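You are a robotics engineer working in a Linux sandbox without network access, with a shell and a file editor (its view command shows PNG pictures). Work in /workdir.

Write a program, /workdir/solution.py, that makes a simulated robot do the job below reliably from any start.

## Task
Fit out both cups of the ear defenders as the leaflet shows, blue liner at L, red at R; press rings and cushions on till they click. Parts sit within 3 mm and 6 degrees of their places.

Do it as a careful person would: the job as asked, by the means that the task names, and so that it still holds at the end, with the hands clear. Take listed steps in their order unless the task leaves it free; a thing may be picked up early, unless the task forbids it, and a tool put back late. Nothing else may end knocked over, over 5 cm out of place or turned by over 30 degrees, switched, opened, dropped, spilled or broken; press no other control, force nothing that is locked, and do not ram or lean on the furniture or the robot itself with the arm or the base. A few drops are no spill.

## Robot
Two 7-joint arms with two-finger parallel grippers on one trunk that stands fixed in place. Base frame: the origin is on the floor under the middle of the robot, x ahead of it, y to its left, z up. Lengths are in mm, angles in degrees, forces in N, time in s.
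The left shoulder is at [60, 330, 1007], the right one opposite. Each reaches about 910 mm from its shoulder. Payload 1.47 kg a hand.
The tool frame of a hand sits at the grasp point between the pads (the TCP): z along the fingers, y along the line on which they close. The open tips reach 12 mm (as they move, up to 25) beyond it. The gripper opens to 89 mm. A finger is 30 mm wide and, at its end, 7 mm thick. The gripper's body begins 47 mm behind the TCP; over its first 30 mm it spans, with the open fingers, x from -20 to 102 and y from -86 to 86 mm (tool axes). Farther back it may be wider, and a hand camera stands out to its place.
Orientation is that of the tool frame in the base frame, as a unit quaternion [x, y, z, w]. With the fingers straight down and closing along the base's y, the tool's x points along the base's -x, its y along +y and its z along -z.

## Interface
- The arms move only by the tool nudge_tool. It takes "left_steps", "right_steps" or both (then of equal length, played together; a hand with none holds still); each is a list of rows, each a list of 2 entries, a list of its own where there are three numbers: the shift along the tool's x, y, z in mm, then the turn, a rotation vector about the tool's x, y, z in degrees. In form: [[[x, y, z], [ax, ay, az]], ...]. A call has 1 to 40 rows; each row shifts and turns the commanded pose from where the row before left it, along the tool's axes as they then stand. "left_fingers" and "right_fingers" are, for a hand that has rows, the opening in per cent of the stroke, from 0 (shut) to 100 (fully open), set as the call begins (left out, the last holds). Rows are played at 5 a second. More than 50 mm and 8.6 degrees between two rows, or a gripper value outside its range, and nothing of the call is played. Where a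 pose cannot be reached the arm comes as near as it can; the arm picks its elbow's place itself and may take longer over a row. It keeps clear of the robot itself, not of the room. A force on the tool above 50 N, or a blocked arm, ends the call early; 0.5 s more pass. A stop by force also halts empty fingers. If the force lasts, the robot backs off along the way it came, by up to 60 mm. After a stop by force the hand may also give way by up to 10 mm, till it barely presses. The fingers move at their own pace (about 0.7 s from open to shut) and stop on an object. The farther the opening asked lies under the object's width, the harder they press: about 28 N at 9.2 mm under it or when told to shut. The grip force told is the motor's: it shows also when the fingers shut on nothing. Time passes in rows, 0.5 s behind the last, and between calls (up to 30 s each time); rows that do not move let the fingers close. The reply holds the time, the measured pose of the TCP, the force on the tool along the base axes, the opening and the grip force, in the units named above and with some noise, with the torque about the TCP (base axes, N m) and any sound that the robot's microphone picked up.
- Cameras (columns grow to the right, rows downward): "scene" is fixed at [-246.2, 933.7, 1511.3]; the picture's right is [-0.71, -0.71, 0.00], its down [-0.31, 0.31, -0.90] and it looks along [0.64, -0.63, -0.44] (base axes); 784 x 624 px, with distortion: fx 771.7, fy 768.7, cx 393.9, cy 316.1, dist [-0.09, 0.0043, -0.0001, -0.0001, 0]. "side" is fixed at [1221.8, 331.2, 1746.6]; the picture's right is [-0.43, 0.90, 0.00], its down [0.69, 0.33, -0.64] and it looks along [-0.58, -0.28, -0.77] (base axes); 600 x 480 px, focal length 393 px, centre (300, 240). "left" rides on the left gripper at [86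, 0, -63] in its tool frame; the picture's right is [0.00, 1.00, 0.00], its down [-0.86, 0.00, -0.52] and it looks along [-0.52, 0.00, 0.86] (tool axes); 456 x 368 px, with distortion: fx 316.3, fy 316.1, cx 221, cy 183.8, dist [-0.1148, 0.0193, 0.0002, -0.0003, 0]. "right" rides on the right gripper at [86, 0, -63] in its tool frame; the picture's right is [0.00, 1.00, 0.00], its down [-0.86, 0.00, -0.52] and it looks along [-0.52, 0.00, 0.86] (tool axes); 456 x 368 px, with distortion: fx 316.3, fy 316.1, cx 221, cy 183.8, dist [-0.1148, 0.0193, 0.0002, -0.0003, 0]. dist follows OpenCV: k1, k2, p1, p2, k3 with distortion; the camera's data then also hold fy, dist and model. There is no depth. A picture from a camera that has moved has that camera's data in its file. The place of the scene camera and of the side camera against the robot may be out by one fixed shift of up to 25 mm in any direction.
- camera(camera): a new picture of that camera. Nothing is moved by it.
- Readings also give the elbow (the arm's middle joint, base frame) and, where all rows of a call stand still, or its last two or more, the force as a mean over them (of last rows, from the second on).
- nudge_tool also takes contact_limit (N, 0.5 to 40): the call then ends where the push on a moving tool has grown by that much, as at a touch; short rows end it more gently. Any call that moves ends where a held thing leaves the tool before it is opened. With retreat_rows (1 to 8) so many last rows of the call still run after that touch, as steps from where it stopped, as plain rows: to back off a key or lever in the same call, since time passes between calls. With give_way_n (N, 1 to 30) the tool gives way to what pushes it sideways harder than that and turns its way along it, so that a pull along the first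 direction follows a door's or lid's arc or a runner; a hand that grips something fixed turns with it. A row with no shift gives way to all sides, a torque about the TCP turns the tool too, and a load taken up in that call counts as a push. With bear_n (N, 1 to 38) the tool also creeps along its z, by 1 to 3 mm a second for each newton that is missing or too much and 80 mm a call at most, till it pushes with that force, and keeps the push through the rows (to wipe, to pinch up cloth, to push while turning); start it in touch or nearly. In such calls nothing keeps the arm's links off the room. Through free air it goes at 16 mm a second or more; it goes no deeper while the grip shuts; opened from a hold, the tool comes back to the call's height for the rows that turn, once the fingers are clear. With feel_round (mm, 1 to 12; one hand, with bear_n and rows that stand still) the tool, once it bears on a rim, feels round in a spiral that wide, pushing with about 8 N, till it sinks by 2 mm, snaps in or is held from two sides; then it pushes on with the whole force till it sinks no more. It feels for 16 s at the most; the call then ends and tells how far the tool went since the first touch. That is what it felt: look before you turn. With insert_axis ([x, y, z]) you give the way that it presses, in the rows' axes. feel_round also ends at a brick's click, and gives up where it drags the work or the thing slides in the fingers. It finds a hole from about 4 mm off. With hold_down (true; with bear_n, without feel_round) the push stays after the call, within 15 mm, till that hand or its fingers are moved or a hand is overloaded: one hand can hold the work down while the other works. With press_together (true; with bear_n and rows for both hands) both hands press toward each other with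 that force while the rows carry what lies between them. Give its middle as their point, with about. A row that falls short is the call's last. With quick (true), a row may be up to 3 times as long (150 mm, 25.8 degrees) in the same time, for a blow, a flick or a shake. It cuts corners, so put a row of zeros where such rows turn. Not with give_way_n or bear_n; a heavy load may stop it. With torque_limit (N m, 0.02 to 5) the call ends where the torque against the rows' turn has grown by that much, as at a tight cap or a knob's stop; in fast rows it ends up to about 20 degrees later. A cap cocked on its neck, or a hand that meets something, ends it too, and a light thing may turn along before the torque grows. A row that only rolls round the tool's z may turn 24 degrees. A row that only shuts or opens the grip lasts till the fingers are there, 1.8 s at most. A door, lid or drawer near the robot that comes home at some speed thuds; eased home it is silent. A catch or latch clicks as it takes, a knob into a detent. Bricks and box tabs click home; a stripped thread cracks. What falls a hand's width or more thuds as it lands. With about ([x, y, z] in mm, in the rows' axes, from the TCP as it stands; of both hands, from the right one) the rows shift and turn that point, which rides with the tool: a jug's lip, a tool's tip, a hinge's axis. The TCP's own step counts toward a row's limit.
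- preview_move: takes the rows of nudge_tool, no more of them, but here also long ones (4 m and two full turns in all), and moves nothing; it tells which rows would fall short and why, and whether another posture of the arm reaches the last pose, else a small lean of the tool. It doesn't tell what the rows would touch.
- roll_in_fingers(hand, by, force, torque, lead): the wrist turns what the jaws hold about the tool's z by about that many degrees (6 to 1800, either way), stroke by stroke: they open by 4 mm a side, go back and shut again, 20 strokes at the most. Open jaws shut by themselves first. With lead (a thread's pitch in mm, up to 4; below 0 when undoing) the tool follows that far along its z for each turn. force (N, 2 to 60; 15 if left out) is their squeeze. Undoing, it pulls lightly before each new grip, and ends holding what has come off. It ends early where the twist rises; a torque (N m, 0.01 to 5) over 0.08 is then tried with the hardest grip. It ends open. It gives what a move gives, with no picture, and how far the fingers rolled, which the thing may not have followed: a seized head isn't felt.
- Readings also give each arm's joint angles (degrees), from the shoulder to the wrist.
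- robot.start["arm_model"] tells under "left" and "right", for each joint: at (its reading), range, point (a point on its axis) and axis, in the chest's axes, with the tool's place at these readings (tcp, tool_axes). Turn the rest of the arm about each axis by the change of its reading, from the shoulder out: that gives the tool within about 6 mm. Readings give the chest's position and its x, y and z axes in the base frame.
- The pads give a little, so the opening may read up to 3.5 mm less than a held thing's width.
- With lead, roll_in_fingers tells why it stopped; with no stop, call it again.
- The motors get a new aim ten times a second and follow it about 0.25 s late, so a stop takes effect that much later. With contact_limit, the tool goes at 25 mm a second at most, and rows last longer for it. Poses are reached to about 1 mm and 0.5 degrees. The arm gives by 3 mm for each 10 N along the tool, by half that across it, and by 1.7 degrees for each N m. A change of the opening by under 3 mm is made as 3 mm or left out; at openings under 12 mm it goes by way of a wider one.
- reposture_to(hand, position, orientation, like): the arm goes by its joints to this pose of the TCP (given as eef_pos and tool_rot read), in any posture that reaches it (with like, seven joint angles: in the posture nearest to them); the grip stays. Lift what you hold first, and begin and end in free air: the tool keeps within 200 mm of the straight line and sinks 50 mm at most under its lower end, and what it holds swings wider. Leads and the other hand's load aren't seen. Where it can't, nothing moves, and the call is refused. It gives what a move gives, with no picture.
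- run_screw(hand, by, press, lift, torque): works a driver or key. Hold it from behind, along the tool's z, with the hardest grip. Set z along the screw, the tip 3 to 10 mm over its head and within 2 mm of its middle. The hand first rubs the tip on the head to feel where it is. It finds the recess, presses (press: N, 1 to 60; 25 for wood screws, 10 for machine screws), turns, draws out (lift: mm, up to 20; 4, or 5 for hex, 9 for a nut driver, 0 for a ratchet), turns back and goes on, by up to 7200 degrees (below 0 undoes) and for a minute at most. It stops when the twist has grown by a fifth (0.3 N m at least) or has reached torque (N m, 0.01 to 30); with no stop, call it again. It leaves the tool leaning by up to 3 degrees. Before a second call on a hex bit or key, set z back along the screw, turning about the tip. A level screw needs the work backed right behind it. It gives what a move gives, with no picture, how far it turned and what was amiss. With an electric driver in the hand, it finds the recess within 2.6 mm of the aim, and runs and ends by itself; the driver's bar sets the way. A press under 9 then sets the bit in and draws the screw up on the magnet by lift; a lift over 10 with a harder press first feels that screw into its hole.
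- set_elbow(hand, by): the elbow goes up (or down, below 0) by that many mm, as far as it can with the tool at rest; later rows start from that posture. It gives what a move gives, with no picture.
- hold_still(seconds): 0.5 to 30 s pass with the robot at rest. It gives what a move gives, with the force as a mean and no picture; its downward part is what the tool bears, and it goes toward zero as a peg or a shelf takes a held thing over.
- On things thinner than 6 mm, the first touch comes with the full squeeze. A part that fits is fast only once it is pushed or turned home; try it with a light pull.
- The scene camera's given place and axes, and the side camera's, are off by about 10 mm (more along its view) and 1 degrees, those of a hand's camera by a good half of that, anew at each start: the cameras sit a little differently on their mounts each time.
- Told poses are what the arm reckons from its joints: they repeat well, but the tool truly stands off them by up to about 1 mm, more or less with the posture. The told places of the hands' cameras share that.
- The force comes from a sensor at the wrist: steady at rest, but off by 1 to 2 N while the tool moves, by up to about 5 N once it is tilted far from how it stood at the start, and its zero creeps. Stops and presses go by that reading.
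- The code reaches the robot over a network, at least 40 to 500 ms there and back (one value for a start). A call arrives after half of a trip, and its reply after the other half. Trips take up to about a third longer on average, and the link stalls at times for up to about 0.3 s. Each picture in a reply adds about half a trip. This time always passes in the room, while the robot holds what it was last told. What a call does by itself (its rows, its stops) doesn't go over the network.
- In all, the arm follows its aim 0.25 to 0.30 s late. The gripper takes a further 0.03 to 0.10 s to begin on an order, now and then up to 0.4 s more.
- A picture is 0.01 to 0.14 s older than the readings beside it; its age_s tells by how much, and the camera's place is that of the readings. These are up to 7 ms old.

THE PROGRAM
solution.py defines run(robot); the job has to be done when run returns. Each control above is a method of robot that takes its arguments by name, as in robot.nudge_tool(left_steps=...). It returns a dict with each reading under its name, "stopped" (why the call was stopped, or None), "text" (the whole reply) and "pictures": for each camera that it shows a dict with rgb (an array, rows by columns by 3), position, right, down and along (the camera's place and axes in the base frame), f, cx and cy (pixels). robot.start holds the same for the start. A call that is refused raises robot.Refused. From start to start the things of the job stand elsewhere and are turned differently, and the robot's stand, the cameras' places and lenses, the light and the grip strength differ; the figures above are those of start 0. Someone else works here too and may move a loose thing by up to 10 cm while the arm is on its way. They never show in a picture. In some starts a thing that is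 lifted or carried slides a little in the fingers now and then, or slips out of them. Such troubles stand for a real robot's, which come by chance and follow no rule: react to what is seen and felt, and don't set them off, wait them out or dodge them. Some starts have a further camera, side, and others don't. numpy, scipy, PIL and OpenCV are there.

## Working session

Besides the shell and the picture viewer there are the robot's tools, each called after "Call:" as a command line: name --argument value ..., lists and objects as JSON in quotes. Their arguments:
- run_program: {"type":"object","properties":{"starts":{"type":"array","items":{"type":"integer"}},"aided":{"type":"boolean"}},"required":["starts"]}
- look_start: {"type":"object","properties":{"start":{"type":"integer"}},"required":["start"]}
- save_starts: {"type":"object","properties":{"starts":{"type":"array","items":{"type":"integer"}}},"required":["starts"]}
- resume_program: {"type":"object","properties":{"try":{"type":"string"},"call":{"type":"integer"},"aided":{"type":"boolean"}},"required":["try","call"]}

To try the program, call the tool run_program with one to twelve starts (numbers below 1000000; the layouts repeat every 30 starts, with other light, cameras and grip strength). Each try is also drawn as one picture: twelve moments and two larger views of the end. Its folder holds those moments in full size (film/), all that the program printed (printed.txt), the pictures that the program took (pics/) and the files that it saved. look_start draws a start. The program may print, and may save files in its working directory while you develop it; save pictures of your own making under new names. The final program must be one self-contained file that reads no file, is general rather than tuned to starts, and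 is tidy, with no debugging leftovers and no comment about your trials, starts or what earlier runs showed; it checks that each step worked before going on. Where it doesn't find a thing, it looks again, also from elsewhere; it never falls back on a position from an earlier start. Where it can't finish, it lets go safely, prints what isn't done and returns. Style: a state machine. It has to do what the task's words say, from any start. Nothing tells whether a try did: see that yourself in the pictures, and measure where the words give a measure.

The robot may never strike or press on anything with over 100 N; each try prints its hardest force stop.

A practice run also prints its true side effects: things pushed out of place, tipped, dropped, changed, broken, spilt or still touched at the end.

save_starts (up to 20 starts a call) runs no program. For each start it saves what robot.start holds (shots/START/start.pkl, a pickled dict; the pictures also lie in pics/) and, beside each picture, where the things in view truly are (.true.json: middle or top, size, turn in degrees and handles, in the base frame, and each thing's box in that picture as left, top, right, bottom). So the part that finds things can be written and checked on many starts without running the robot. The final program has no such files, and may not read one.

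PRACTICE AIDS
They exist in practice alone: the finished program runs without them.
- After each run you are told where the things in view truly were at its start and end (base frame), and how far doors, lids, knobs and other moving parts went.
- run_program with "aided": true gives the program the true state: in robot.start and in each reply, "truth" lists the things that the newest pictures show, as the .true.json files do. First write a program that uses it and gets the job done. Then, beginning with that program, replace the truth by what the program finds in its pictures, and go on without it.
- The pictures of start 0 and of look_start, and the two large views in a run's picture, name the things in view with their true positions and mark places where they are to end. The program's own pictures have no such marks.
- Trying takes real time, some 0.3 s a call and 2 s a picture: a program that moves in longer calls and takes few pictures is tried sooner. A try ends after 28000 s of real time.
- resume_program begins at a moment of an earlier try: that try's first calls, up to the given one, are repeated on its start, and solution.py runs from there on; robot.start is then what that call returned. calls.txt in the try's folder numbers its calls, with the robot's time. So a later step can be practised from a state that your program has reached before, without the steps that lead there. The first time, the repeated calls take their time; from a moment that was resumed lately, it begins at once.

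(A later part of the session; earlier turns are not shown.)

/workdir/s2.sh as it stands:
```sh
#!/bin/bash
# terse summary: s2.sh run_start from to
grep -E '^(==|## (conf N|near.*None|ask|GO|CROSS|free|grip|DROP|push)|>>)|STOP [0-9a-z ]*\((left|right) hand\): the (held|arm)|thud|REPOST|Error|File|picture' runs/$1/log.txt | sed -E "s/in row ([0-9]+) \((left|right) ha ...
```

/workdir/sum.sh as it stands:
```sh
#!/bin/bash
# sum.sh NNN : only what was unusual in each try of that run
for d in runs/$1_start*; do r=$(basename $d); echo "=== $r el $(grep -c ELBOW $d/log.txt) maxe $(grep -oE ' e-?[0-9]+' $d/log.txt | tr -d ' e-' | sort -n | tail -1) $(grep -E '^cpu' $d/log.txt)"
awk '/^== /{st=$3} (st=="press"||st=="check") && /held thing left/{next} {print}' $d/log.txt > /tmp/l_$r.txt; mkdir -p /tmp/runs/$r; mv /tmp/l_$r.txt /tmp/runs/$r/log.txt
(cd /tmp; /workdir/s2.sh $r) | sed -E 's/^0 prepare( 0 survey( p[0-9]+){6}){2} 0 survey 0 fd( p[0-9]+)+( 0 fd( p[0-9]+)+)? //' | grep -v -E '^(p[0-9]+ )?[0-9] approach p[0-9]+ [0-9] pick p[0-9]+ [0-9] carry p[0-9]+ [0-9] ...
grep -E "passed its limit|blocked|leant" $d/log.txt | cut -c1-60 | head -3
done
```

```bash
cd /workdir && ls && cp -r src old/v17 && ./sum.sh 028 | cut -c1-220 | head -80
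```

```text
a0.txt
a1.txt
askew_a_0.pkl
askew_a_1.pkl
askew_b_0.pkl
askew_b_1.pkl
askew_c_0.pkl
askew_c_1.pkl
askew_cases.pkl
askew_d_0.pkl
b0.txt
b1.txt
c0.txt
c1.txt
dbg.py
dev.py
ed.py
exp1.py
exp2.py
g1.pkl
g1.py
g2.py
geo.py
ih.py
kin.py
lg.sh
lib0.py
lint.py
mk.sh
mont.py
old
pics
reach.py
res.py
runs
s2.sh
shots
sm.sh
solution.py
src
start0
sum.sh
t1.py
t10.py
t11.py
t12.py
t13.py
t14.py
t15.py
t16.py
t17.py
t18.py
t19.py
t2.py
t20.py
t21.py
t22.py
t23.py
t24.py
t25.py
t26.py
t27.py
t28.py
t29.py
t3.py
t30.py
t31.py
t32.py
t33.py
t34.py
t35.py
t36.py
t37.py
t38.py
t39.py
t4.py
t40.py
t5.py
t6.py
t7.py
t8.py
t9.py
tools_topview.py
truth_all.txt
view
vw.py
x1.py
x2.py
x3.py
x4.py
x4.sh
=== 028_start100 el 2 maxe 386 cpu 54
p22 1 approach p23 p24 p25 | askew 0.30 [575 -152 766] y9 t20
1 search_part p26 p27 1 approach p28 1 pick p29 1 carry p30 1 set_in p31 1 check p32 1 press 1 check p33 | >> The damper pad HOME
=== 028_start102 el 0 maxe 391 cpu 53
0 approach p16 0 pick p17 | near m-1.00 None
0 search_part p18 0 approach p19 0 pick | grip left ('sides', -60, -8, 0) c14 o86 s57 of [710 385 754] y-3.6 t0.0
p20 | STOP 1: LEFT
0 put_down | free place [708 364 754]
0 fd p21 p22 0 approach p23 0 pick p24 0 carry p25 0 set_in p26 0 check p27 0 press 0 check p28 | >> The damper pad HOME
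1 approach p29 1 pick p30 | STOP 1: LEFT
1 carry p31 1 set_in p32 1 check p33 1 press 1 check p34 | >> The damper pad HOME
=== 028_start109 el 1 maxe 360 cpu 42
=== 028_start110 el 1 maxe 381 cpu 46
=== 028_start111 el 3 maxe 384 cpu 51
3 approach p34 3 pick p35 3 carry p36 3 set_in p37 p38 3 check p39 3 press 3 check p40 | >> The red liner HOME
7 approach p60 7 pick p61 7 carry p62 7 put_down | free place [621 -140 754]
7 fd p63 p64 7 approach p65 7 pick p66 7 carry p67 7 set_in p68 7 check p69 7 press 7 check p70 | >> The cushion HOME
=== 028_start93 el 3 maxe 407 cpu 62
2 approach p27 2 pick p28 | near m-1.00 None
2 search_part p29 2 approach p30 2 pick | grip left ('sides', 60, -8, 0) c14 o86 s59 of [613 132 754] y5.0 t0.0
p31 | STOP 3: LEFT
2 approach p32 p33 p34 | askew 0.87 [622 130 757] y8 t1
2 pick | grip left ('sides', -75, -8, 0) c16 o87 s60 of [622 130 752] y8.4 t1.4
2 approach p35 p36 p37 | askew 0.98 [631 130 756] y7 t1
2 pick | grip left ('sides', 75, -8, 0) c16 o87 s60 of [630 130 751] y6.8 t1.4
2 put_down | free place [643 174 754]
2 fd p38 p39 2 approach p40 2 pick p41 2 carry p42 2 set_in p43 2 check p44 2 press 2 check p45 | >> The blue liner HOME
=== 028_start94 el 3 maxe 390 cpu 47
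3 approach p32 3 pick p33 3 carry | STOP 20: LEFT
p34 3 search_part p35 p36 3 approach p37 p38 p39 | askew 0.98 [636 -90 780] y2 t1
3 pick 3 carry p40 3 set_in p41 3 check p42 3 press 3 check p43 | >> The red liner HOME
=== 028_start95 el 4 maxe 402 cpu 45
3 approach p32 3 pick p33 | near m-1.00 None
3 search_part p34 3 approach p35 3 pick | grip left ('sides', 0, -8, 0) c1.6 o64 s45 of [630 364 754] y1.2 t0.0
p36 3 carry p37 3 set_in p38 3 check p39 3 press 3 check p40 | >> The red liner HOME
=== 028_start96 el 2 maxe 415 cpu 46
1 approach p20 1 pick p21 | near m-1.00 None
1 search_part p22 1 approach p23 1 pick p24 1 carry p25 1 set_in p26 1 check p27 1 press 1 check p28 | >> The damper pad HOME
=== 028_start97 el 3 maxe 408 cpu 47
p40 4 approach p41 4 pick p42 4 carry p43 | near m-1.00 None
4 set_in p44 4 check p45 4 press 4 check p46 | >> The clamp ring HOME
6 approach p53 6 pick p54 6 carry p55 6 set_in p56 p57 6 check p58 6 press 6 check p59 | >> The cushion HOME
=== 028_start98 el 4 maxe 438 cpu 49
0 fd p16 p17 0 approach p18 0 pick p19 0 carry p20 0 set_in p21 0 check p22 0 press 0 check p23 | >> The damper pad HOME
=== 028_start99 el 2 maxe 390 cpu 45
```

```bash
cd /workdir && cat src/a_head.py src/b_geom.py src/c_things.py
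```

```text
"""Fit out a pair of ear defenders: damper pads, liners, clamp rings, cushions.

The class Job is the state machine: each of its states is a method that gives the next one.
Lengths are in mm, angles in degrees, forces in N; places are in the robot's base frame.
"""
import heapq
import itertools
import math
from collections import Counter
from contextlib import suppress
from dataclasses import dataclass
from functools import cached_property

import cv2
import numpy as np
from scipy import ndimage
from scipy.optimize import differential_evolution, least_squares
from scipy.spatial.transform import Rotation

# ---------------------------------------------------------------- geometry

UP = np.array([0.0, 0.0, 1.0])


def wrap(angle, period=360.0):
    return (angle + period / 2) % period - period / 2


def turn(axis, angle):
    return Rotation.from_euler(axis, angle, degrees=True).as_matrix()


def spin(vector):
    return Rotation.from_rotvec(np.radians(vector)).as_matrix()


def spin_of(matrix):
    return np.degrees(Rotation.from_matrix(matrix).as_rotvec())


class Pose:
    """A rigid frame: its origin p, and its axes as the columns of R."""

    def __init__(self, p=(0, 0, 0), R=None):
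        self.p = np.array(p, float)
        self.R = np.eye(3) if R is None else np.array(R, float)

    @staticmethod
    def level(x, y, z, yaw):
        return Pose((x, y, z), turn("z", yaw))

    def __matmul__(self, other):
        return Pose(self.p + self.R @ other.p, self.R @ other.R)

    def __call__(self, points):
        return np.asarray(points, float) @ self.R.T + self.p

    def inverse(self):
        return Pose(-self.R.T @ self.p, self.R.T)

    def shifted(self, shift):
        return Pose(self.p + shift, self.R)

    def changed(self, change):
        """Shifted along (first three numbers) and turned about (last three) its own axes."""
        return self @ Pose(change[:3], spin(change[3:]))

    def facing(self, heading):
        """The same pose of a two-ended thing, with its x toward the heading."""
        if abs(wrap(self.yaw - heading)) <= 90:
            return self
        return Pose(self.p, self.R @ turn("z", 180))

    @property
    def yaw(self):
        return math.degrees(math.atan2(self.R[1, 0], self.R[0, 0]))

    @property
    def tilt(self):
        return math.degrees(math.acos(min(1.0, self.R[2, 2])))


def apart(a, b):
    return float(np.linalg.norm(np.asarray(a)[:2] - np.asarray(b)[:2]))


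def loop(points, height, wall=0.0, rounding=0.0):
    """An edge that runs anticlockwise round a body.

    Its rows hold x, y, z, the outward normal's x and y, the depth of the wall under the edge and
    the radius to which the edge is rounded.
    """
    along = np.gradient(points, axis=0)
    along /= np.linalg.norm(along, axis=1)[:, None]
    ones = np.ones(len(points))
    return np.column_stack([points, height * ones, along[:, 1], -along[:, 0], wall * ones, rounding * ones])


def oval(half_length, half_width, height, count=72, power=2.4, hole=False, **profile):
    """The outline that cups and parts share: a superellipse, long along x."""
    t = (np.arange(-1, count + 1) + 0.5) * 2 * np.pi / count * (-1 if hole else 1)
    ray = np.column_stack([np.cos(t), np.sin(t)])
    ray /= (np.abs(ray) ** power).sum(axis=1, keepdims=True) ** (1 / power)
    return loop(ray * [half_length, half_width], height, **profile)[1:-1]


def arc(radius, height, first=0.0, last=345.0, count=24, **profile):
    t = np.radians(np.linspace(first, last, count))
    return loop(radius * np.column_stack([np.cos(t), np.sin(t)]), height, **profile)


def moved(edge, x, y, z=0.0):
    return edge + [x, y, z, 0, 0, 0, 0]


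# ---------------------------------------------------------------- the things of the job

TABLE = 750.0                    # height of the table's top; the heights below are over it
TRAY_FLOOR, TRAY_RIM = 4.0, 11.0
CUP_RIM, BAND_TOP = 36.0, 26.0
HIGHEST = 59.0                   # a finished cup

# The defenders' frame has its origin in their middle and its x from the band toward the cups.
CUP_X, CUP_Y, TAG_X, BAND_X, BAND_RADIUS = 40.0, 66.0, -32.0, -41.0, 63.5

# Colours are told against the table's wood, as logarithms: red to green, blue to green, brightness.
TAG_COLOURS = {"L": (-0.6, 1.15, -0.2), "R": (0.6, 0.63, -0.2)}
TAG = arc(7.5, BAND_TOP)[:, :3]


class Shape:
    """What a thing shows from above, in its own frame (origin in the middle of its foot).

    Its colour is read on the face's points; least is the likeness that a find has to reach.
    """

    def __init__(self, edges, least, face=(), colour=None, leans=False):
        self.edges, self.least, self.colour, self.leans = np.vstack(edges), least, colour, leans
        self.face = np.vstack(face)[:, :3] if len(face) else None
        self.level = float(self.edges[0, 2])

    def contours(self, eye):
        """Where the edges show from the eye (or eyes), and again with the foot of each wall in sight."""
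        points, (wall, rounding) = self.edges[:, :3], self.edges[:, 5:].T[..., None]
        outward = self.edges[:, 3:6] * [1, 1, 0]
        ray = eye[..., None, :] - points
        slant = np.arctan2((ray * outward).sum(axis=-1), ray[..., 2])[..., None]
        points = points + rounding * (outward * (np.cos(slant) - 1) - UP * np.sin(slant))
        feet = points - UP * wall * (slant > 0)
        return np.stack([feet if self.leans else points, feet])

    def leaning(self):
        """The same thing askew, when both the top and the foot of its walls have to show."""
        tops = self.edges[self.edges[:, 5] > 0] * [1, 1, 1, 1, 1, 0, 1]
        return Shape([self.edges, tops], self.least, [self.face], self.colour, leans=True)

    def narrowed(self, factor):
        """The same thing squashed across."""
        edges = self.edges * [1, factor, 1, factor, 1, 1, 1]
        edges[:, 3:5] /= np.linalg.norm(edges[:, 3:5], axis=1)[:, None]
        return Shape([edges], self.least, [self.face * [1, factor, 1]], self.colour)


def liner_shape(colour):
    return Shape([oval(38.7, 27.6, 10, wall=10)], 0.55, [oval(35, 24, 10, 36), oval(27, 19, 10, 36)], colour)


PAD_SHAPE = Shape([oval(38.9, 28, 16, wall=16)], 0.75,
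                  [oval(35, 24, 16, 24), oval(25, 16, 16, 24), oval(12, 7, 16, 24)], (-0.27, 0.74, -0.27))
RING_SHAPE = Shape([oval(43, 32.1, 10.8), oval(28.6, 17.7, 15.7, 48, hole=True)], 0.7,
                   [oval(39, 28, 11, 36), oval(36, 25, 11, 36)], (-0.21, 0.63, 0.45))
CUSHION_SHAPE = Shape([oval(44.7, 33.6, 11, rounding=9.5), oval(26.6, 15.6, 9, 48, hole=True, rounding=11)], 0.5,
                      [oval(40, 29, 17, 36), oval(33, 22, 17, 36)], (-0.21, 0.65, -0.9))
CUP = Shape([oval(43.3, 32.3, CUP_RIM), oval(40.2, 29.2, CUP_RIM - 0.7, 48, hole=True)], 0.5)
TRAY = Shape([oval(110, 110, TRAY_RIM - 1, 120, power=20, wall=10)], 0.55,
             [oval(100, 100, TRAY_FLOOR, power=20)], (-0.38, 0.78, 0.25))


@dataclass(frozen=True, eq=False)
class Kind:
    """A kind of part, and how it is handled."""
    name: str
    shape: Shape
    length: float
    width: float
    height: float
    seat: float                  # height of its foot when it is home
    hold: float                  # height of the finger tips over its foot in the grip
    squeeze: float               # how far the opening asked lies under its width
    clicks: bool = False         # it has a hole, is pressed beside that, and clicks home

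    @property
    def outline(self):
        return oval(self.length / 2, self.width / 2, self.height, 36)[:, :3]

    @property
    def foot(self):
        return self.outline * [1, 1, 0]


PAD = Kind("damper pad", PAD_SHAPE, 78, 56, 16, seat=4, hold=3.5, squeeze=12)
BLUE_LINER = Kind("blue liner", liner_shape((-0.78, 1.3, -0.55)), 78, 56, 10, seat=20, hold=2.5, squeeze=11)
RED_LINER = Kind("red liner", liner_shape((0.83, 0.62, -0.72)), 78, 56, 10, seat=20, hold=2.5, squeeze=11)
RING = Kind("clamp ring", RING_SHAPE, 86, 64, 15.5, seat=30.2, hold=3, squeeze=10, clicks=True)
CUSHION = Kind("cushion", CUSHION_SHAPE, 90, 68, 18, seat=41, hold=4, squeeze=12, clicks=True)
KINDS = (PAD, BLUE_LINER, RED_LINER, RING, CUSHION)

# The leaflet's steps, in its order.
STEPS = ((PAD, "L"), (PAD, "R"), (BLUE_LINER, "L"), (RED_LINER, "R"),
         (RING, "L"), (RING, "R"), (CUSHION, "L"), (CUSHION, "R"))


def cup_top(kind):
    """What a cup shows from above when that kind of part was the last to go in."""
    return Shape([moved(kind.shape.edges, 0, 0, kind.seat)], 0.5) if kind and kind.clicks else CUP


def defenders_shape(tops):
    """tops tells the cups' shapes by their side: 1 (toward the frame's y) or -1."""
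    band = (arc(BAND_RADIUS + 4.5, BAND_TOP, 98, 262, 40, wall=BAND_TOP),
            arc(BAND_RADIUS - 4.5, BAND_TOP, 262, 98, 40, wall=BAND_TOP))
    return Shape([moved(top.edges, CUP_X, side * CUP_Y) for side, top in tops.items()]
                 + [moved(arc(9.5, BAND_TOP), TAG_X, side * CUP_Y) for side in tops]
                 + [moved(edge, BAND_X, 0) for edge in band], 0.5)


def defenders_tops(mouths=(CUP_RIM, CUP_RIM)):
    """The areas that the defenders cover, as outlines at their heights; mouths tells those of the cups."""
    band = np.vstack([arc(BAND_RADIUS + 5, BAND_TOP, 90, 270, 16), arc(BAND_RADIUS - 8, BAND_TOP, 270, 90, 10)])
    yoke = np.array([(5, 41), (-17, 41), (-38, 38), (-56, 12), (-88, 12)], float)
    yoke = loop(np.vstack([yoke, yoke[::-1] * [1, -1]]), BAND_TOP)
    tops = [moved(band, BAND_X, 0)]
    for side, mouth in zip((1, -1), mouths):
        tops += [moved(outline, CUP_X, side * CUP_Y) for outline in (yoke, oval(44.5, 33.5, mouth, 20))]
    return [top[:, :3] for top in tops]


def tray_tops():
    """A tray's floor and rim, likewise."""
    outer, inner = (oval(half, half, TRAY_RIM, power=20)[:, :3] for half in (110.5, 105.5))
    return [outer - UP * (TRAY_RIM - TRAY_FLOOR), np.vstack([outer, outer[:1], inner[:1], inner[::-1]])]


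class Relief:
    """How high things stand on the bench, from the outlines of their tops."""

    CORNER, CELL, SIZE = np.array([350.0, -700.0]), 0.5, (1500, 2800)

    def __init__(self, tops):
        self.heights = np.full(self.SIZE, TABLE, np.float32)
        for top in sorted(tops, key=lambda top: top[:, 2].max()):
            cv2.fillPoly(self.heights, [np.column_stack(self.cells(top)[::-1])], float(top[:, 2].max()))

    def cells(self, points):
        cells = np.rint((np.asarray(points)[..., :2] - self.CORNER) / self.CELL)
        return tuple(np.moveaxis(np.clip(cells, 0, np.subtract(self.SIZE, 1)).astype(np.int32), -1, 0))

    def height(self, points):
        return self.heights[self.cells(points)]

    def leeway(self, points):
        """How far the points are over what stands under them."""
        return points[..., 2] - self.height(points)

    @cached_property
    def distances(self):
        floor = self.heights < TABLE + TRAY_FLOOR + 2
        return self.CELL * cv2.distanceTransform(floor.astype(np.uint8), cv2.DIST_L2, 5)

    def room(self, points):
        """How far the points are from the nearest thing that rises from the table or a tray's floor."""
        return self.distances[self.cells(points)]
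```

```bash
cd /workdir && cat src/d_vision.py
```

```text
# ---------------------------------------------------------------- seeing

WOOD = np.array([0.33, -0.75, 4.25])     # the table's usual tint, for pictures that show none of it
GREY = (-0.21, 0.65)                     # the hue of colourless things against it
COLOUR_SPREAD = (0.35, 0.4, 0.9)
FACE_SPREAD = (0.25, 0.3, 0.5)
SURROUND = oval(54, 43, 0, 24)[:, :3]    # the ground just round a part

# How far a guess may be off: along, and about, the thing's x, y and z.
LEVEL = (3, 3, 0, 0, 0, 3)
NEARLY_LEVEL = (3, 3, 2, 1, 1, 5)
SLID = (3, 0, 0, 0, 0, 0)
IN_FINGERS = (3, 0.5, 2, 0, 3, 0)
FREE = (3, 3, 3, 4, 4, 4)

STROKE = 88.8


def finger_length(opening):
    """How far the tips reach beyond the TCP: the fingers swing on links."""
    return np.sqrt(55.0 ** 2 - (np.clip(opening, 0, STROKE) / 2 - 8.9) ** 2) - 30.2


def tilted_colours(colour):
    """How a colour may show on a tilted face: paled where a lamp glances off it, or lit by the table's wood."""
    shift = 0.55 * np.subtract(GREY, colour[:2])
    return np.add(colour, [*shift, np.linalg.norm(shift)]), np.add(colour, (0.12, -0.25, -0.15))


def camera_pose(picture):
    axes = np.column_stack([picture["right"], picture["down"], picture["along"]])
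    return Pose(picture["position"], Rotation.from_matrix(axes).as_matrix())


class View:
    """A picture of a hand's camera, with the pose and opening that the hand had."""

    def __init__(self, picture, tool, opening, mount):
        self.picture, self.tool, self.opening = picture, tool, opening
        self.rgb = np.asarray(picture["rgb"], np.float32)
        root = np.sqrt(cv2.GaussianBlur(self.rgb, (0, 0), 0.7) + 6)
        r, g, b = np.moveaxis(root, 2, 0)
        # Colour counts for more than brightness, so that shadows give weak edges.
        self.tones = np.dstack([(r + g + b) / 3, 1.5 * (r - g), (r + g) / 2 - b]).astype(np.float32)
        slope = np.linalg.norm(np.gradient(self.tones, axis=1), axis=2)
        self.grain = max(0.02, float(np.median(slope)))
        logs = np.log(self.rgb + 4)
        r, g, b = np.moveaxis(logs, 2, 0)
        self.tints = np.dstack([r - g, b - g, logs.mean(axis=2)])
        wood = (r - b > 0.55) & (r - g > -0.05) & (r - g < 0.7)
        self.tints -= np.median(self.tints[wood], axis=0) if wood.sum() > 500 else WOOD
        self.set_mount(mount)

    def set_mount(self, mount):
        self.camera = self.tool @ mount
        self.clear = np.full(self.rgb.shape[:2], 255, np.uint8)
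        tip, inner = finger_length(self.opening), self.opening / 2
        for side in (-1, 1):
            corners = [(x, side * y, z) for x in (-17, 17)
                       for y, z in ((inner - 1.5, tip + 2), (inner + 10, tip + 2),
                                    (inner - 1.5, tip - 55), (inner + 26, tip - 55))]
            self.hide(self.tool(corners))
        self.clear[:3] = self.clear[-3:] = self.clear[:, :3] = self.clear[:, -3:] = 0

    def hide(self, points):
        """Leave out of account what lies behind these points."""
        cv2.fillConvexPoly(self.clear, cv2.convexHull(self.pixels(points).astype(np.int32)), 0)

    def pixels(self, points, camera=None):
        camera, lens = camera or self.camera, self.picture
        local = (points - camera.p) @ camera.R
        depth = np.maximum(local[..., 2], 1.0)
        x, y = local[..., 0] / depth, local[..., 1] / depth
        k1, k2, p1, p2, k3 = lens.get("dist", np.zeros(5))
        r2 = np.minimum(x * x + y * y, 2.0)
        gain = 1 + r2 * (k1 + r2 * (k2 + r2 * k3))
        x, y = (x * gain + 2 * p1 * x * y + p2 * (r2 + 2 * x * x),
                y * gain + 2 * p2 * x * y + p1 * (r2 + 2 * y * y))
        return np.stack([lens["f"] * x + lens["cx"], lens.get("fy", lens["f"]) * y + lens["cy"]], -1)

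    @staticmethod
    def read(image, pixels, how=cv2.INTER_LINEAR):
        grid = np.clip(pixels, -1000, 5000).astype(np.float32)
        if grid.ndim == 2:
            return View.read(image, grid[None], how)[0]
        return cv2.remap(image, grid[..., 0], grid[..., 1], how, borderMode=cv2.BORDER_REPLICATE)

    def shows(self, pixels):
        return self.read(self.clear, pixels, cv2.INTER_NEAREST) > 0

    def share_in_sight(self, points):
        return float(self.shows(self.pixels(points)).mean())

    def faces(self, pose):
        """Whether a thing shows its top, not just its side."""
        ray = self.camera.p - pose.p
        return ray @ pose.R[:, 2] > 0.25 * np.linalg.norm(ray)

    def colour_share(self, points, colour):
        """How evenly the points are coloured, from 0 to 1; 0 unless it is in about that colour."""
        pixels = self.pixels(points)
        tints = self.read(self.tints, pixels)[self.shows(pixels)]
        if len(tints) < 5:
            return 0.0
        middle = np.median(tints, axis=0)
        if np.linalg.norm((middle - colour) / COLOUR_SPREAD) > 1:
            return 0.0
        return float(np.mean(np.linalg.norm((tints - middle) / FACE_SPREAD, axis=1) < 1))

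    def ground(self, height):
        """The level frame, at that height over the table, in the middle of the picture, and the
        reach of the picture from there."""
        along = self.camera.R[:, 2]
        distance = (TABLE + height - self.camera.p[2]) / along[2]
        return Pose.level(*(self.camera.p + distance * along), self.tool.yaw), (0.6 * distance, 0.7 * distance)

    def plan(self, plane, half_size, step):
        """Pixels of a grid on the plane's x and y, and the grid's two scales."""
        xs, ys = (np.arange(-round(h / step), round(h / step) + 1) * step for h in half_size)
        grid = np.stack(np.meshgrid(xs, ys, [0.0], indexing="ij"), -1)[:, :, 0]
        return self.pixels(plane(grid)), xs, ys

    def search(self, thing, around, reach, swing, step):
        """Poses within `reach` and `swing` of `around` whose outline runs along edges.

        Gives (score, pose), the best first.
        """
        radius = np.linalg.norm(thing.edges[:, :2], axis=1).max()
        yaws = np.linspace(-swing, swing, 2 * math.ceil(math.radians(swing) * radius / (3 * step)) + 1)
        turns = [turn("z", yaw) for yaw in yaws]
        points = np.array([thing.edges[:, :3] @ R.T for R in turns])
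        eye = around.inverse()(self.camera.p)
        cells = np.rint((eye + (points - eye) * (eye[2] - thing.level) / (eye[2] - points[..., 2:]))[..., :2] / step)
        half = int(np.abs(cells).max()) + 1
        pixels, xs, ys = self.plan(around @ Pose(UP * thing.level), np.add(reach, half * step), step)
        per_cell = float(np.median(np.linalg.norm(np.diff(pixels, axis=0), axis=2)))
        tones = self.tones if per_cell < 1.5 else cv2.GaussianBlur(self.tones, (0, 0), per_cell / 3)
        plan, seen = self.read(tones, pixels), self.shows(pixels).astype(np.float32)
        gx, gy = np.gradient(plan, axis=(0, 1))
        strength = (gx * gx + gy * gy).sum(2) + (4 * self.grain * max(1.0, per_cell) ** 0.5) ** 2
        fields = [seen * (gx * gx - gy * gy).sum(2) / strength, seen * 2 * (gx * gy).sum(2) / strength]
        fields = [cv2.GaussianBlur(f, (0, 0), 0.6) for f in fields]
        scores = []
        for R, places in zip(turns, cells.astype(int) + half):
            nx, ny = R[:2, :2] @ thing.edges[:, 3:5].T
            sums = []
            for image, weight in zip(fields + [seen], (nx * nx - ny * ny, 2 * nx * ny, 1.0)):
                kernel = np.zeros((2 * half + 1, 2 * half + 1), np.float32)
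                np.add.at(kernel, tuple(places.T), weight)
                sums.append(cv2.matchTemplate(image, kernel, cv2.TM_CCORR))
            scores.append((sums[0] + sums[1]) / np.maximum(sums[2], 0.6 * len(nx)))
        best, which = np.max(scores, axis=0), np.argmax(scores, axis=0)
        peaks = np.argwhere((best == ndimage.maximum_filter(best, int(6 / step) | 1)) & (best > 0.15))
        return best_first([(float(best[i, j]), around @ Pose.level(xs[i + half], ys[j + half], 0, yaws[which[i, j]]))
                           for i, j in peaks])

    def trace(self, thing, pose, reach):
        """The picture's edges within `reach` pixels of the outline.

        Gives the outline's points that found one, the edges' pixels and normals, and how many
        points were in sight.
        """
        points = thing.contours(pose.inverse()(self.camera.p))
        count = points.shape[1]
        forward = np.column_stack([-thing.edges[:, 4], thing.edges[:, 3], np.zeros(count)])
        pixels = self.pixels(pose(points)).reshape(-1, 2)
        along = self.pixels(pose(points + forward)).reshape(-1, 2) - pixels
        along /= np.linalg.norm(along, axis=1)[:, None] + 1e-9
        across = np.column_stack([along[:, 1], -along[:, 0]])
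        offsets = np.arange(-reach - 1.5, reach + 1.6, 0.25)
        lines = pixels[:, None] + across[:, None] * offsets[:, None]
        profile = sum(self.read(self.tones, lines + k * along[:, None], cv2.INTER_CUBIC)
                      for k in (-2, -1, 0, 1, 2)) / 5
        slope = 4 * np.linalg.norm(ndimage.gaussian_filter1d(profile, 2, axis=1, order=1), axis=2)
        is_peak = (slope == ndimage.maximum_filter(slope, (1, 5))) & (np.abs(offsets) <= reach)
        is_peak &= slope > 2 * self.grain
        merit = is_peak * np.sqrt(slope) * np.exp(-0.5 * (offsets / reach) ** 2)
        edges = pixels + across * offsets[merit.argmax(axis=1)][:, None]
        merit = merit.max(axis=1).reshape(2, count)
        seen = self.shows(lines).all(axis=1).reshape(2, count).all(axis=0)
        hits = (merit.argmax(axis=0) * count + np.arange(count))[seen & merit.any(axis=0)]
        return points.reshape(-1, 3)[hits], edges[hits], across[hits], int(seen.sum())

    def misses(self, traced, pose, camera=None):
        points, edges, across, _ = traced
        return ((self.pixels(pose(points), camera) - edges) * across).sum(axis=1)

    def fit(self, thing, guess, slack, reaches=(4, 2.5, 2), also=()):
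        """The pose that lays the outline on the edges, and the share of it that they bear out.

        slack tells how far off the guess may be in each of its six freedoms (0: not at all);
        also holds further views that the pose has to fit.
        """
        slack, change, traces = np.array(slack, float), np.zeros(6), {}

        def misses(x):
            return np.concatenate([view.misses(traced, guess.changed(x * slack)) for view, traced in traces.items()])

        for reach in reaches:
            traces = {view: view.trace(thing, guess.changed(change * slack), reach) for view in (self, *also)}
            if any(len(traced[0]) < 15 for traced in traces.values()):
                return guess, 0.0
            change = least_squares(lambda x: np.r_[soften(misses(x), reach / 4), x], change,
                                   max_nfev=12, method="lm").x
        pose = guess.changed(change * slack)
        return pose, min(float(np.sum(np.abs(view.misses(traced, pose)) < 1.0) / max(traced[3], 0.5 * len(thing.edges)))
                         for view, traced in traces.items())

    def shade(self, pose):
        """How much darker than usual it is round a part that lies on the table or a tray."""
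        pixels = self.pixels(pose(SURROUND))
        light = self.read(self.tints, pixels)[self.shows(pixels), 2]
        return max(0.0, 0.1 - np.percentile(light, 65)) if len(light) and pose.p[2] < TABLE + 8 else 0.0

    def likeness(self, thing, pose, share):
        if thing.colour is None:
            return share
        return share * self.colour_share(pose(thing.face), np.subtract(thing.colour, (0, 0, self.shade(pose))))

    def guesses(self, thing, planes, reach, swing, step):
        """Rough poses of such things near one of the planes, as (likeness, pose), the best first."""
        return best_first([(self.likeness(thing, pose, score), pose) for plane in planes
                           for score, pose in self.search(thing, plane, reach, swing, step)[:40]])

    def find(self, thing, planes, reach, swing, step, slack, tries=6, least=None):
        """Such things near one of the planes, as (merit, pose), the best first.

        The merit runs from 0, for the poorest likeness that passes, to 1.
        """
        least = least or thing.least
        guesses = distinct(self.guesses(thing, planes, reach, swing, step), min(reach[0] / 8, 20))[:tries]
        fits = [self.fit(thing, pose, slack) for score, pose in guesses if score > 0.18]
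        found = [((self.likeness(thing, pose, share) - least) / (1 - least), pose) for pose, share in fits]
        return distinct([item for item in found if item[0] > 0])

    def find_near(self, thing, guesses, reach, slack):
        """The pose of a thing that is expected within `reach` and a few degrees of a guess, or None."""
        found = self.find(thing, guesses, (reach, reach), 9, 0.8, slack, 4, least=0.5)
        return found[0][1] if found else None

    def parts(self, heights=(2,)):
        """All parts that lie flat in the picture, as (kind, pose)."""
        planes, reach = [self.ground(height)[0] for height in heights], self.ground(0)[1]
        found = [(merit, pose, kind) for kind in KINDS for merit, pose in self.find(
            kind.shape, planes, reach, 90, max(1.0, reach[0] / 150), NEARLY_LEVEL)]
        return [(kind, pose) for _, pose, kind in distinct(found)]

    def leads(self, thing):
        """Places where the picture shows something like the thing, at any height; the likeliest first."""
        planes, reach = [self.ground(height)[0] for height in (2, 15, 30, 45)], self.ground(0)[1]
        return [pose.p for score, pose in distinct(self.guesses(thing, planes, reach, 90, 2.5)) if score > 0.12]

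    def tray(self, heights=(0,)):
        """The pose of the tray that shows best, or None."""
        planes, reach = [self.ground(height)[0] for height in heights], self.ground(0)[1]
        found = [pose for score, pose in self.guesses(TRAY, planes, reach, 45, 2.0) if score > TRAY.least]
        return self.fit(TRAY, found[0], LEVEL)[0] if found else None

    def tags(self, defenders):
        """The side, 1 or -1, of each lettered tag that shows on the defenders."""
        return {letter: side for letter, colour in TAG_COLOURS.items() for side in (1, -1)
                if self.colour_share(defenders(TAG + [TAG_X, side * CUP_Y, 0]), colour) > 0}

    def agreement(self, thing, pose):
        """How much of the thing's outline, as far as it is in sight, lies close to edges."""
        traced = self.trace(thing, pose, 3.5)
        return (np.sum(np.abs(self.misses(traced, pose)) < 3) + 1) / (traced[3] + 1)

    def judge(self, thing):
        """A function that scores many poses at once, given as origins and axes, by edges and colour."""
        gy, gx = np.gradient(self.tones, axis=(0, 1))
        strength = (gx * gx + gy * gy).sum(2) + (3 * self.grain) ** 2
        field = np.dstack([(gx * gx - gy * gy).sum(2), 2 * (gx * gy).sum(2)]) / strength[..., None]
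        field = cv2.GaussianBlur(field, (0, 0), 0.8) + cv2.GaussianBlur(field, (0, 0), 3)
        alike = 0.0
        for weight, colour in zip((1, 0.8, 0.8), (thing.colour, *tilted_colours(thing.colour))):
            distance = np.linalg.norm((self.tints - colour) / COLOUR_SPREAD, axis=2)
            alike = np.maximum(alike, weight * np.clip(1.6 - 1.4 * distance, 0, 1))
        alike = cv2.GaussianBlur((alike * (self.clear > 0)).astype(np.float32), (0, 0), 1)
        sparse = Shape([thing.edges[::2]], 0, leans=True)
        forward = np.cross(UP, sparse.edges[:, 3:6] * [1, 1, 0])

        def scores(origins, axes):
            def project(points):
                return self.pixels(points @ axes.transpose(0, 2, 1) + origins[:, None])

            points = sparse.contours(np.einsum("ni,nij->nj", self.camera.p - origins, axes))[0]
            pixels = project(points)
            along = project(points + forward) - pixels
            dx, dy = np.moveaxis(along, -1, 0) / (np.linalg.norm(along, axis=-1) + 0.01)
            square, slanted = np.moveaxis(self.read(field, pixels), -1, 0)
            edges = square * (dy * dy - dx * dx) - slanted * 2 * dx * dy
            inside, outside = (self.read(alike, pixels + np.stack([-dy, dx], -1) * step) for step in (-2.5, 2.5))
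            face = self.read(alike, project(thing.face[::3])).mean(axis=1)
            return (edges * inside + inside - outside).mean(axis=1) * face * axes[:, 2, 2].clip(0) ** 0.15

        return scores

    def confirm(self, thing, expected, others):
        """The first of the poses that the picture bears out nearly as well as any, or None."""
        poses = [pose for pose in (expected, *others) if pose]
        shares = [self.agreement(thing, pose) * self.likeness(thing, pose, 1.0) ** 0.5 for pose in poses]
        return next((pose for pose, share in zip(poses, shares) if share > max(0.5, max(shares) - 0.15)), None)


def best_first(found):
    return sorted(found, key=lambda item: -item[0])


def distinct(found, distance=35.0):
    """Of finds that begin with a merit and a pose, the best at each place."""
    kept = []
    for item in best_first(found):
        if all(apart(item[1].p, other[1].p) >= distance for other in kept):
            kept.append(item)
    return kept


def find_askew(views, thing, point, others):
    """Such a thing near the point, however it leans, from two pictures: its likeness and its pose.

    others holds the middles of things that it is not.
    """
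    thing, others = thing.leaning(), np.reshape(others, (-1, 3))
    judges, foot = [view.judge(thing) for view in views], thing.edges[::6, :3] * [1, 1, 0]

    def frames(x):
        """Origins and axes from columns that hold the middle's place, the tilts about x and y, and the yaw."""
        axes = spin(x[3:].T * [1, 1, 0]) @ spin(x[3:].T * UP)
        return x[:3].T - axes[..., 2] * thing.level / 2, axes

    def is_possible(origins, axes):
        """Whether poses keep out of the table and out of the other things."""
        middles = origins + axes[..., 2] * thing.level / 2
        return ((origins[:, 2] + (axes[:, 2] @ foot.T).min(axis=1) > TABLE - 6)
                & np.all(np.linalg.norm((middles[:, None] - others) * [1, 1, 2], axis=2) > 14, axis=1))

    def cost(x):
        poses = frames(x)
        scores = np.array([judge(*poses) for judge in judges])
        return -(scores.mean(axis=0) + scores.min(axis=0)) * is_possible(*poses)

    def fitted(guess):
        pose, share = views[0].fit(thing, guess, FREE, (6, 4, 2.5, 2), views[1:])
        likeness = max(view.likeness(thing, pose, share) * view.faces(pose) for view in views)
        return likeness * is_possible(pose.p[None], pose.R[None])[0], pose

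    def steeper(pose, angle):
        """The pose tipped further about its lowest point: a side wall is easily taken for part of the top."""
        pivot, axis = pose(foot[pose(foot)[:, 2].argmin()]), np.cross(UP, pose.R[:, 2])
        return Pose(pivot, spin(angle * axis / np.linalg.norm(axis))) @ pose.shifted(-pivot)

    bounds = [(point[0] - 50, point[0] + 50), (point[1] - 50, point[1] + 50), (TABLE + 4, TABLE + 68),
              (-70, 70), (-70, 70), (-100, 100)]
    found = []
    for seed in range(2):
        x = differential_evolution(cost, bounds, strategy="rand1bin", maxiter=200, popsize=30, tol=0.003, seed=seed,
                                   mutation=(0.3, 0.8), recombination=0.9, polish=False, vectorized=True,
                                   updating="deferred").x
        found.append(fitted(Pose(*(batch[0] for batch in frames(x[:, None])))))
    for _ in range(3):
        best = best_first(found)[0][1]
        found += [fitted(best.changed(jolt)) for jolt in np.vstack([np.eye(6), -np.eye(6)]) * (3, 3, 4, 8, 8, 8)]
        found += [fitted(steeper(best, angle)) for angle in (7, 12, 18)]
    return best_first(found)[0]


def soften(misses, scale):
    """Residuals whose squares grow only as a logarithm, so that stray edges pull little."""
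    return np.sign(misses) * np.sqrt(2 * np.log1p((misses / scale) ** 2))


def solve_mount(mount, sightings):
    """Where the camera truly sits on the hand, from things seen in several pictures.

    sightings holds (view, number of the thing, its pose there, its traced outline).
    Gives the mount and the share of the outlines that agree with it.
    """
    views = list(dict.fromkeys(view for view, *_ in sightings))
    first = {number: pose for _, number, pose, _ in reversed(sightings)}
    numbers = list(first)

    def misses(x):
        fixed = mount.changed(x[:6] * (6, 6, 6, 0.8, 0.8, 0.8))
        wobble = x[6:6 + 3 * len(views)].reshape(-1, 3) * 0.25
        moves = x[6 + 3 * len(views):].reshape(-1, 3) * 10
        cameras = {view: (view.tool @ fixed).shifted(w) for view, w in zip(views, wobble)}
        poses = {n: first[n] @ Pose.level(dx, dy, 0, yaw) for n, (dx, dy, yaw) in zip(numbers, moves)}
        return fixed, [view.misses(traced, poses[n], cameras[view]) for view, n, _, traced in sightings]

    x = np.zeros(6 + 3 * len(views) + 3 * len(numbers))
    for scale in (8.0, 2.0, 0.6):
        x = least_squares(lambda x: np.r_[0.3 * soften(np.concatenate(misses(x)[1]), scale), x * min(1, 1 / scale)],
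                          x, max_nfev=10).x
    fixed, left = misses(x)
    return fixed, float(np.mean([np.median(np.abs(m)) < 0.7 for m in left]))
```

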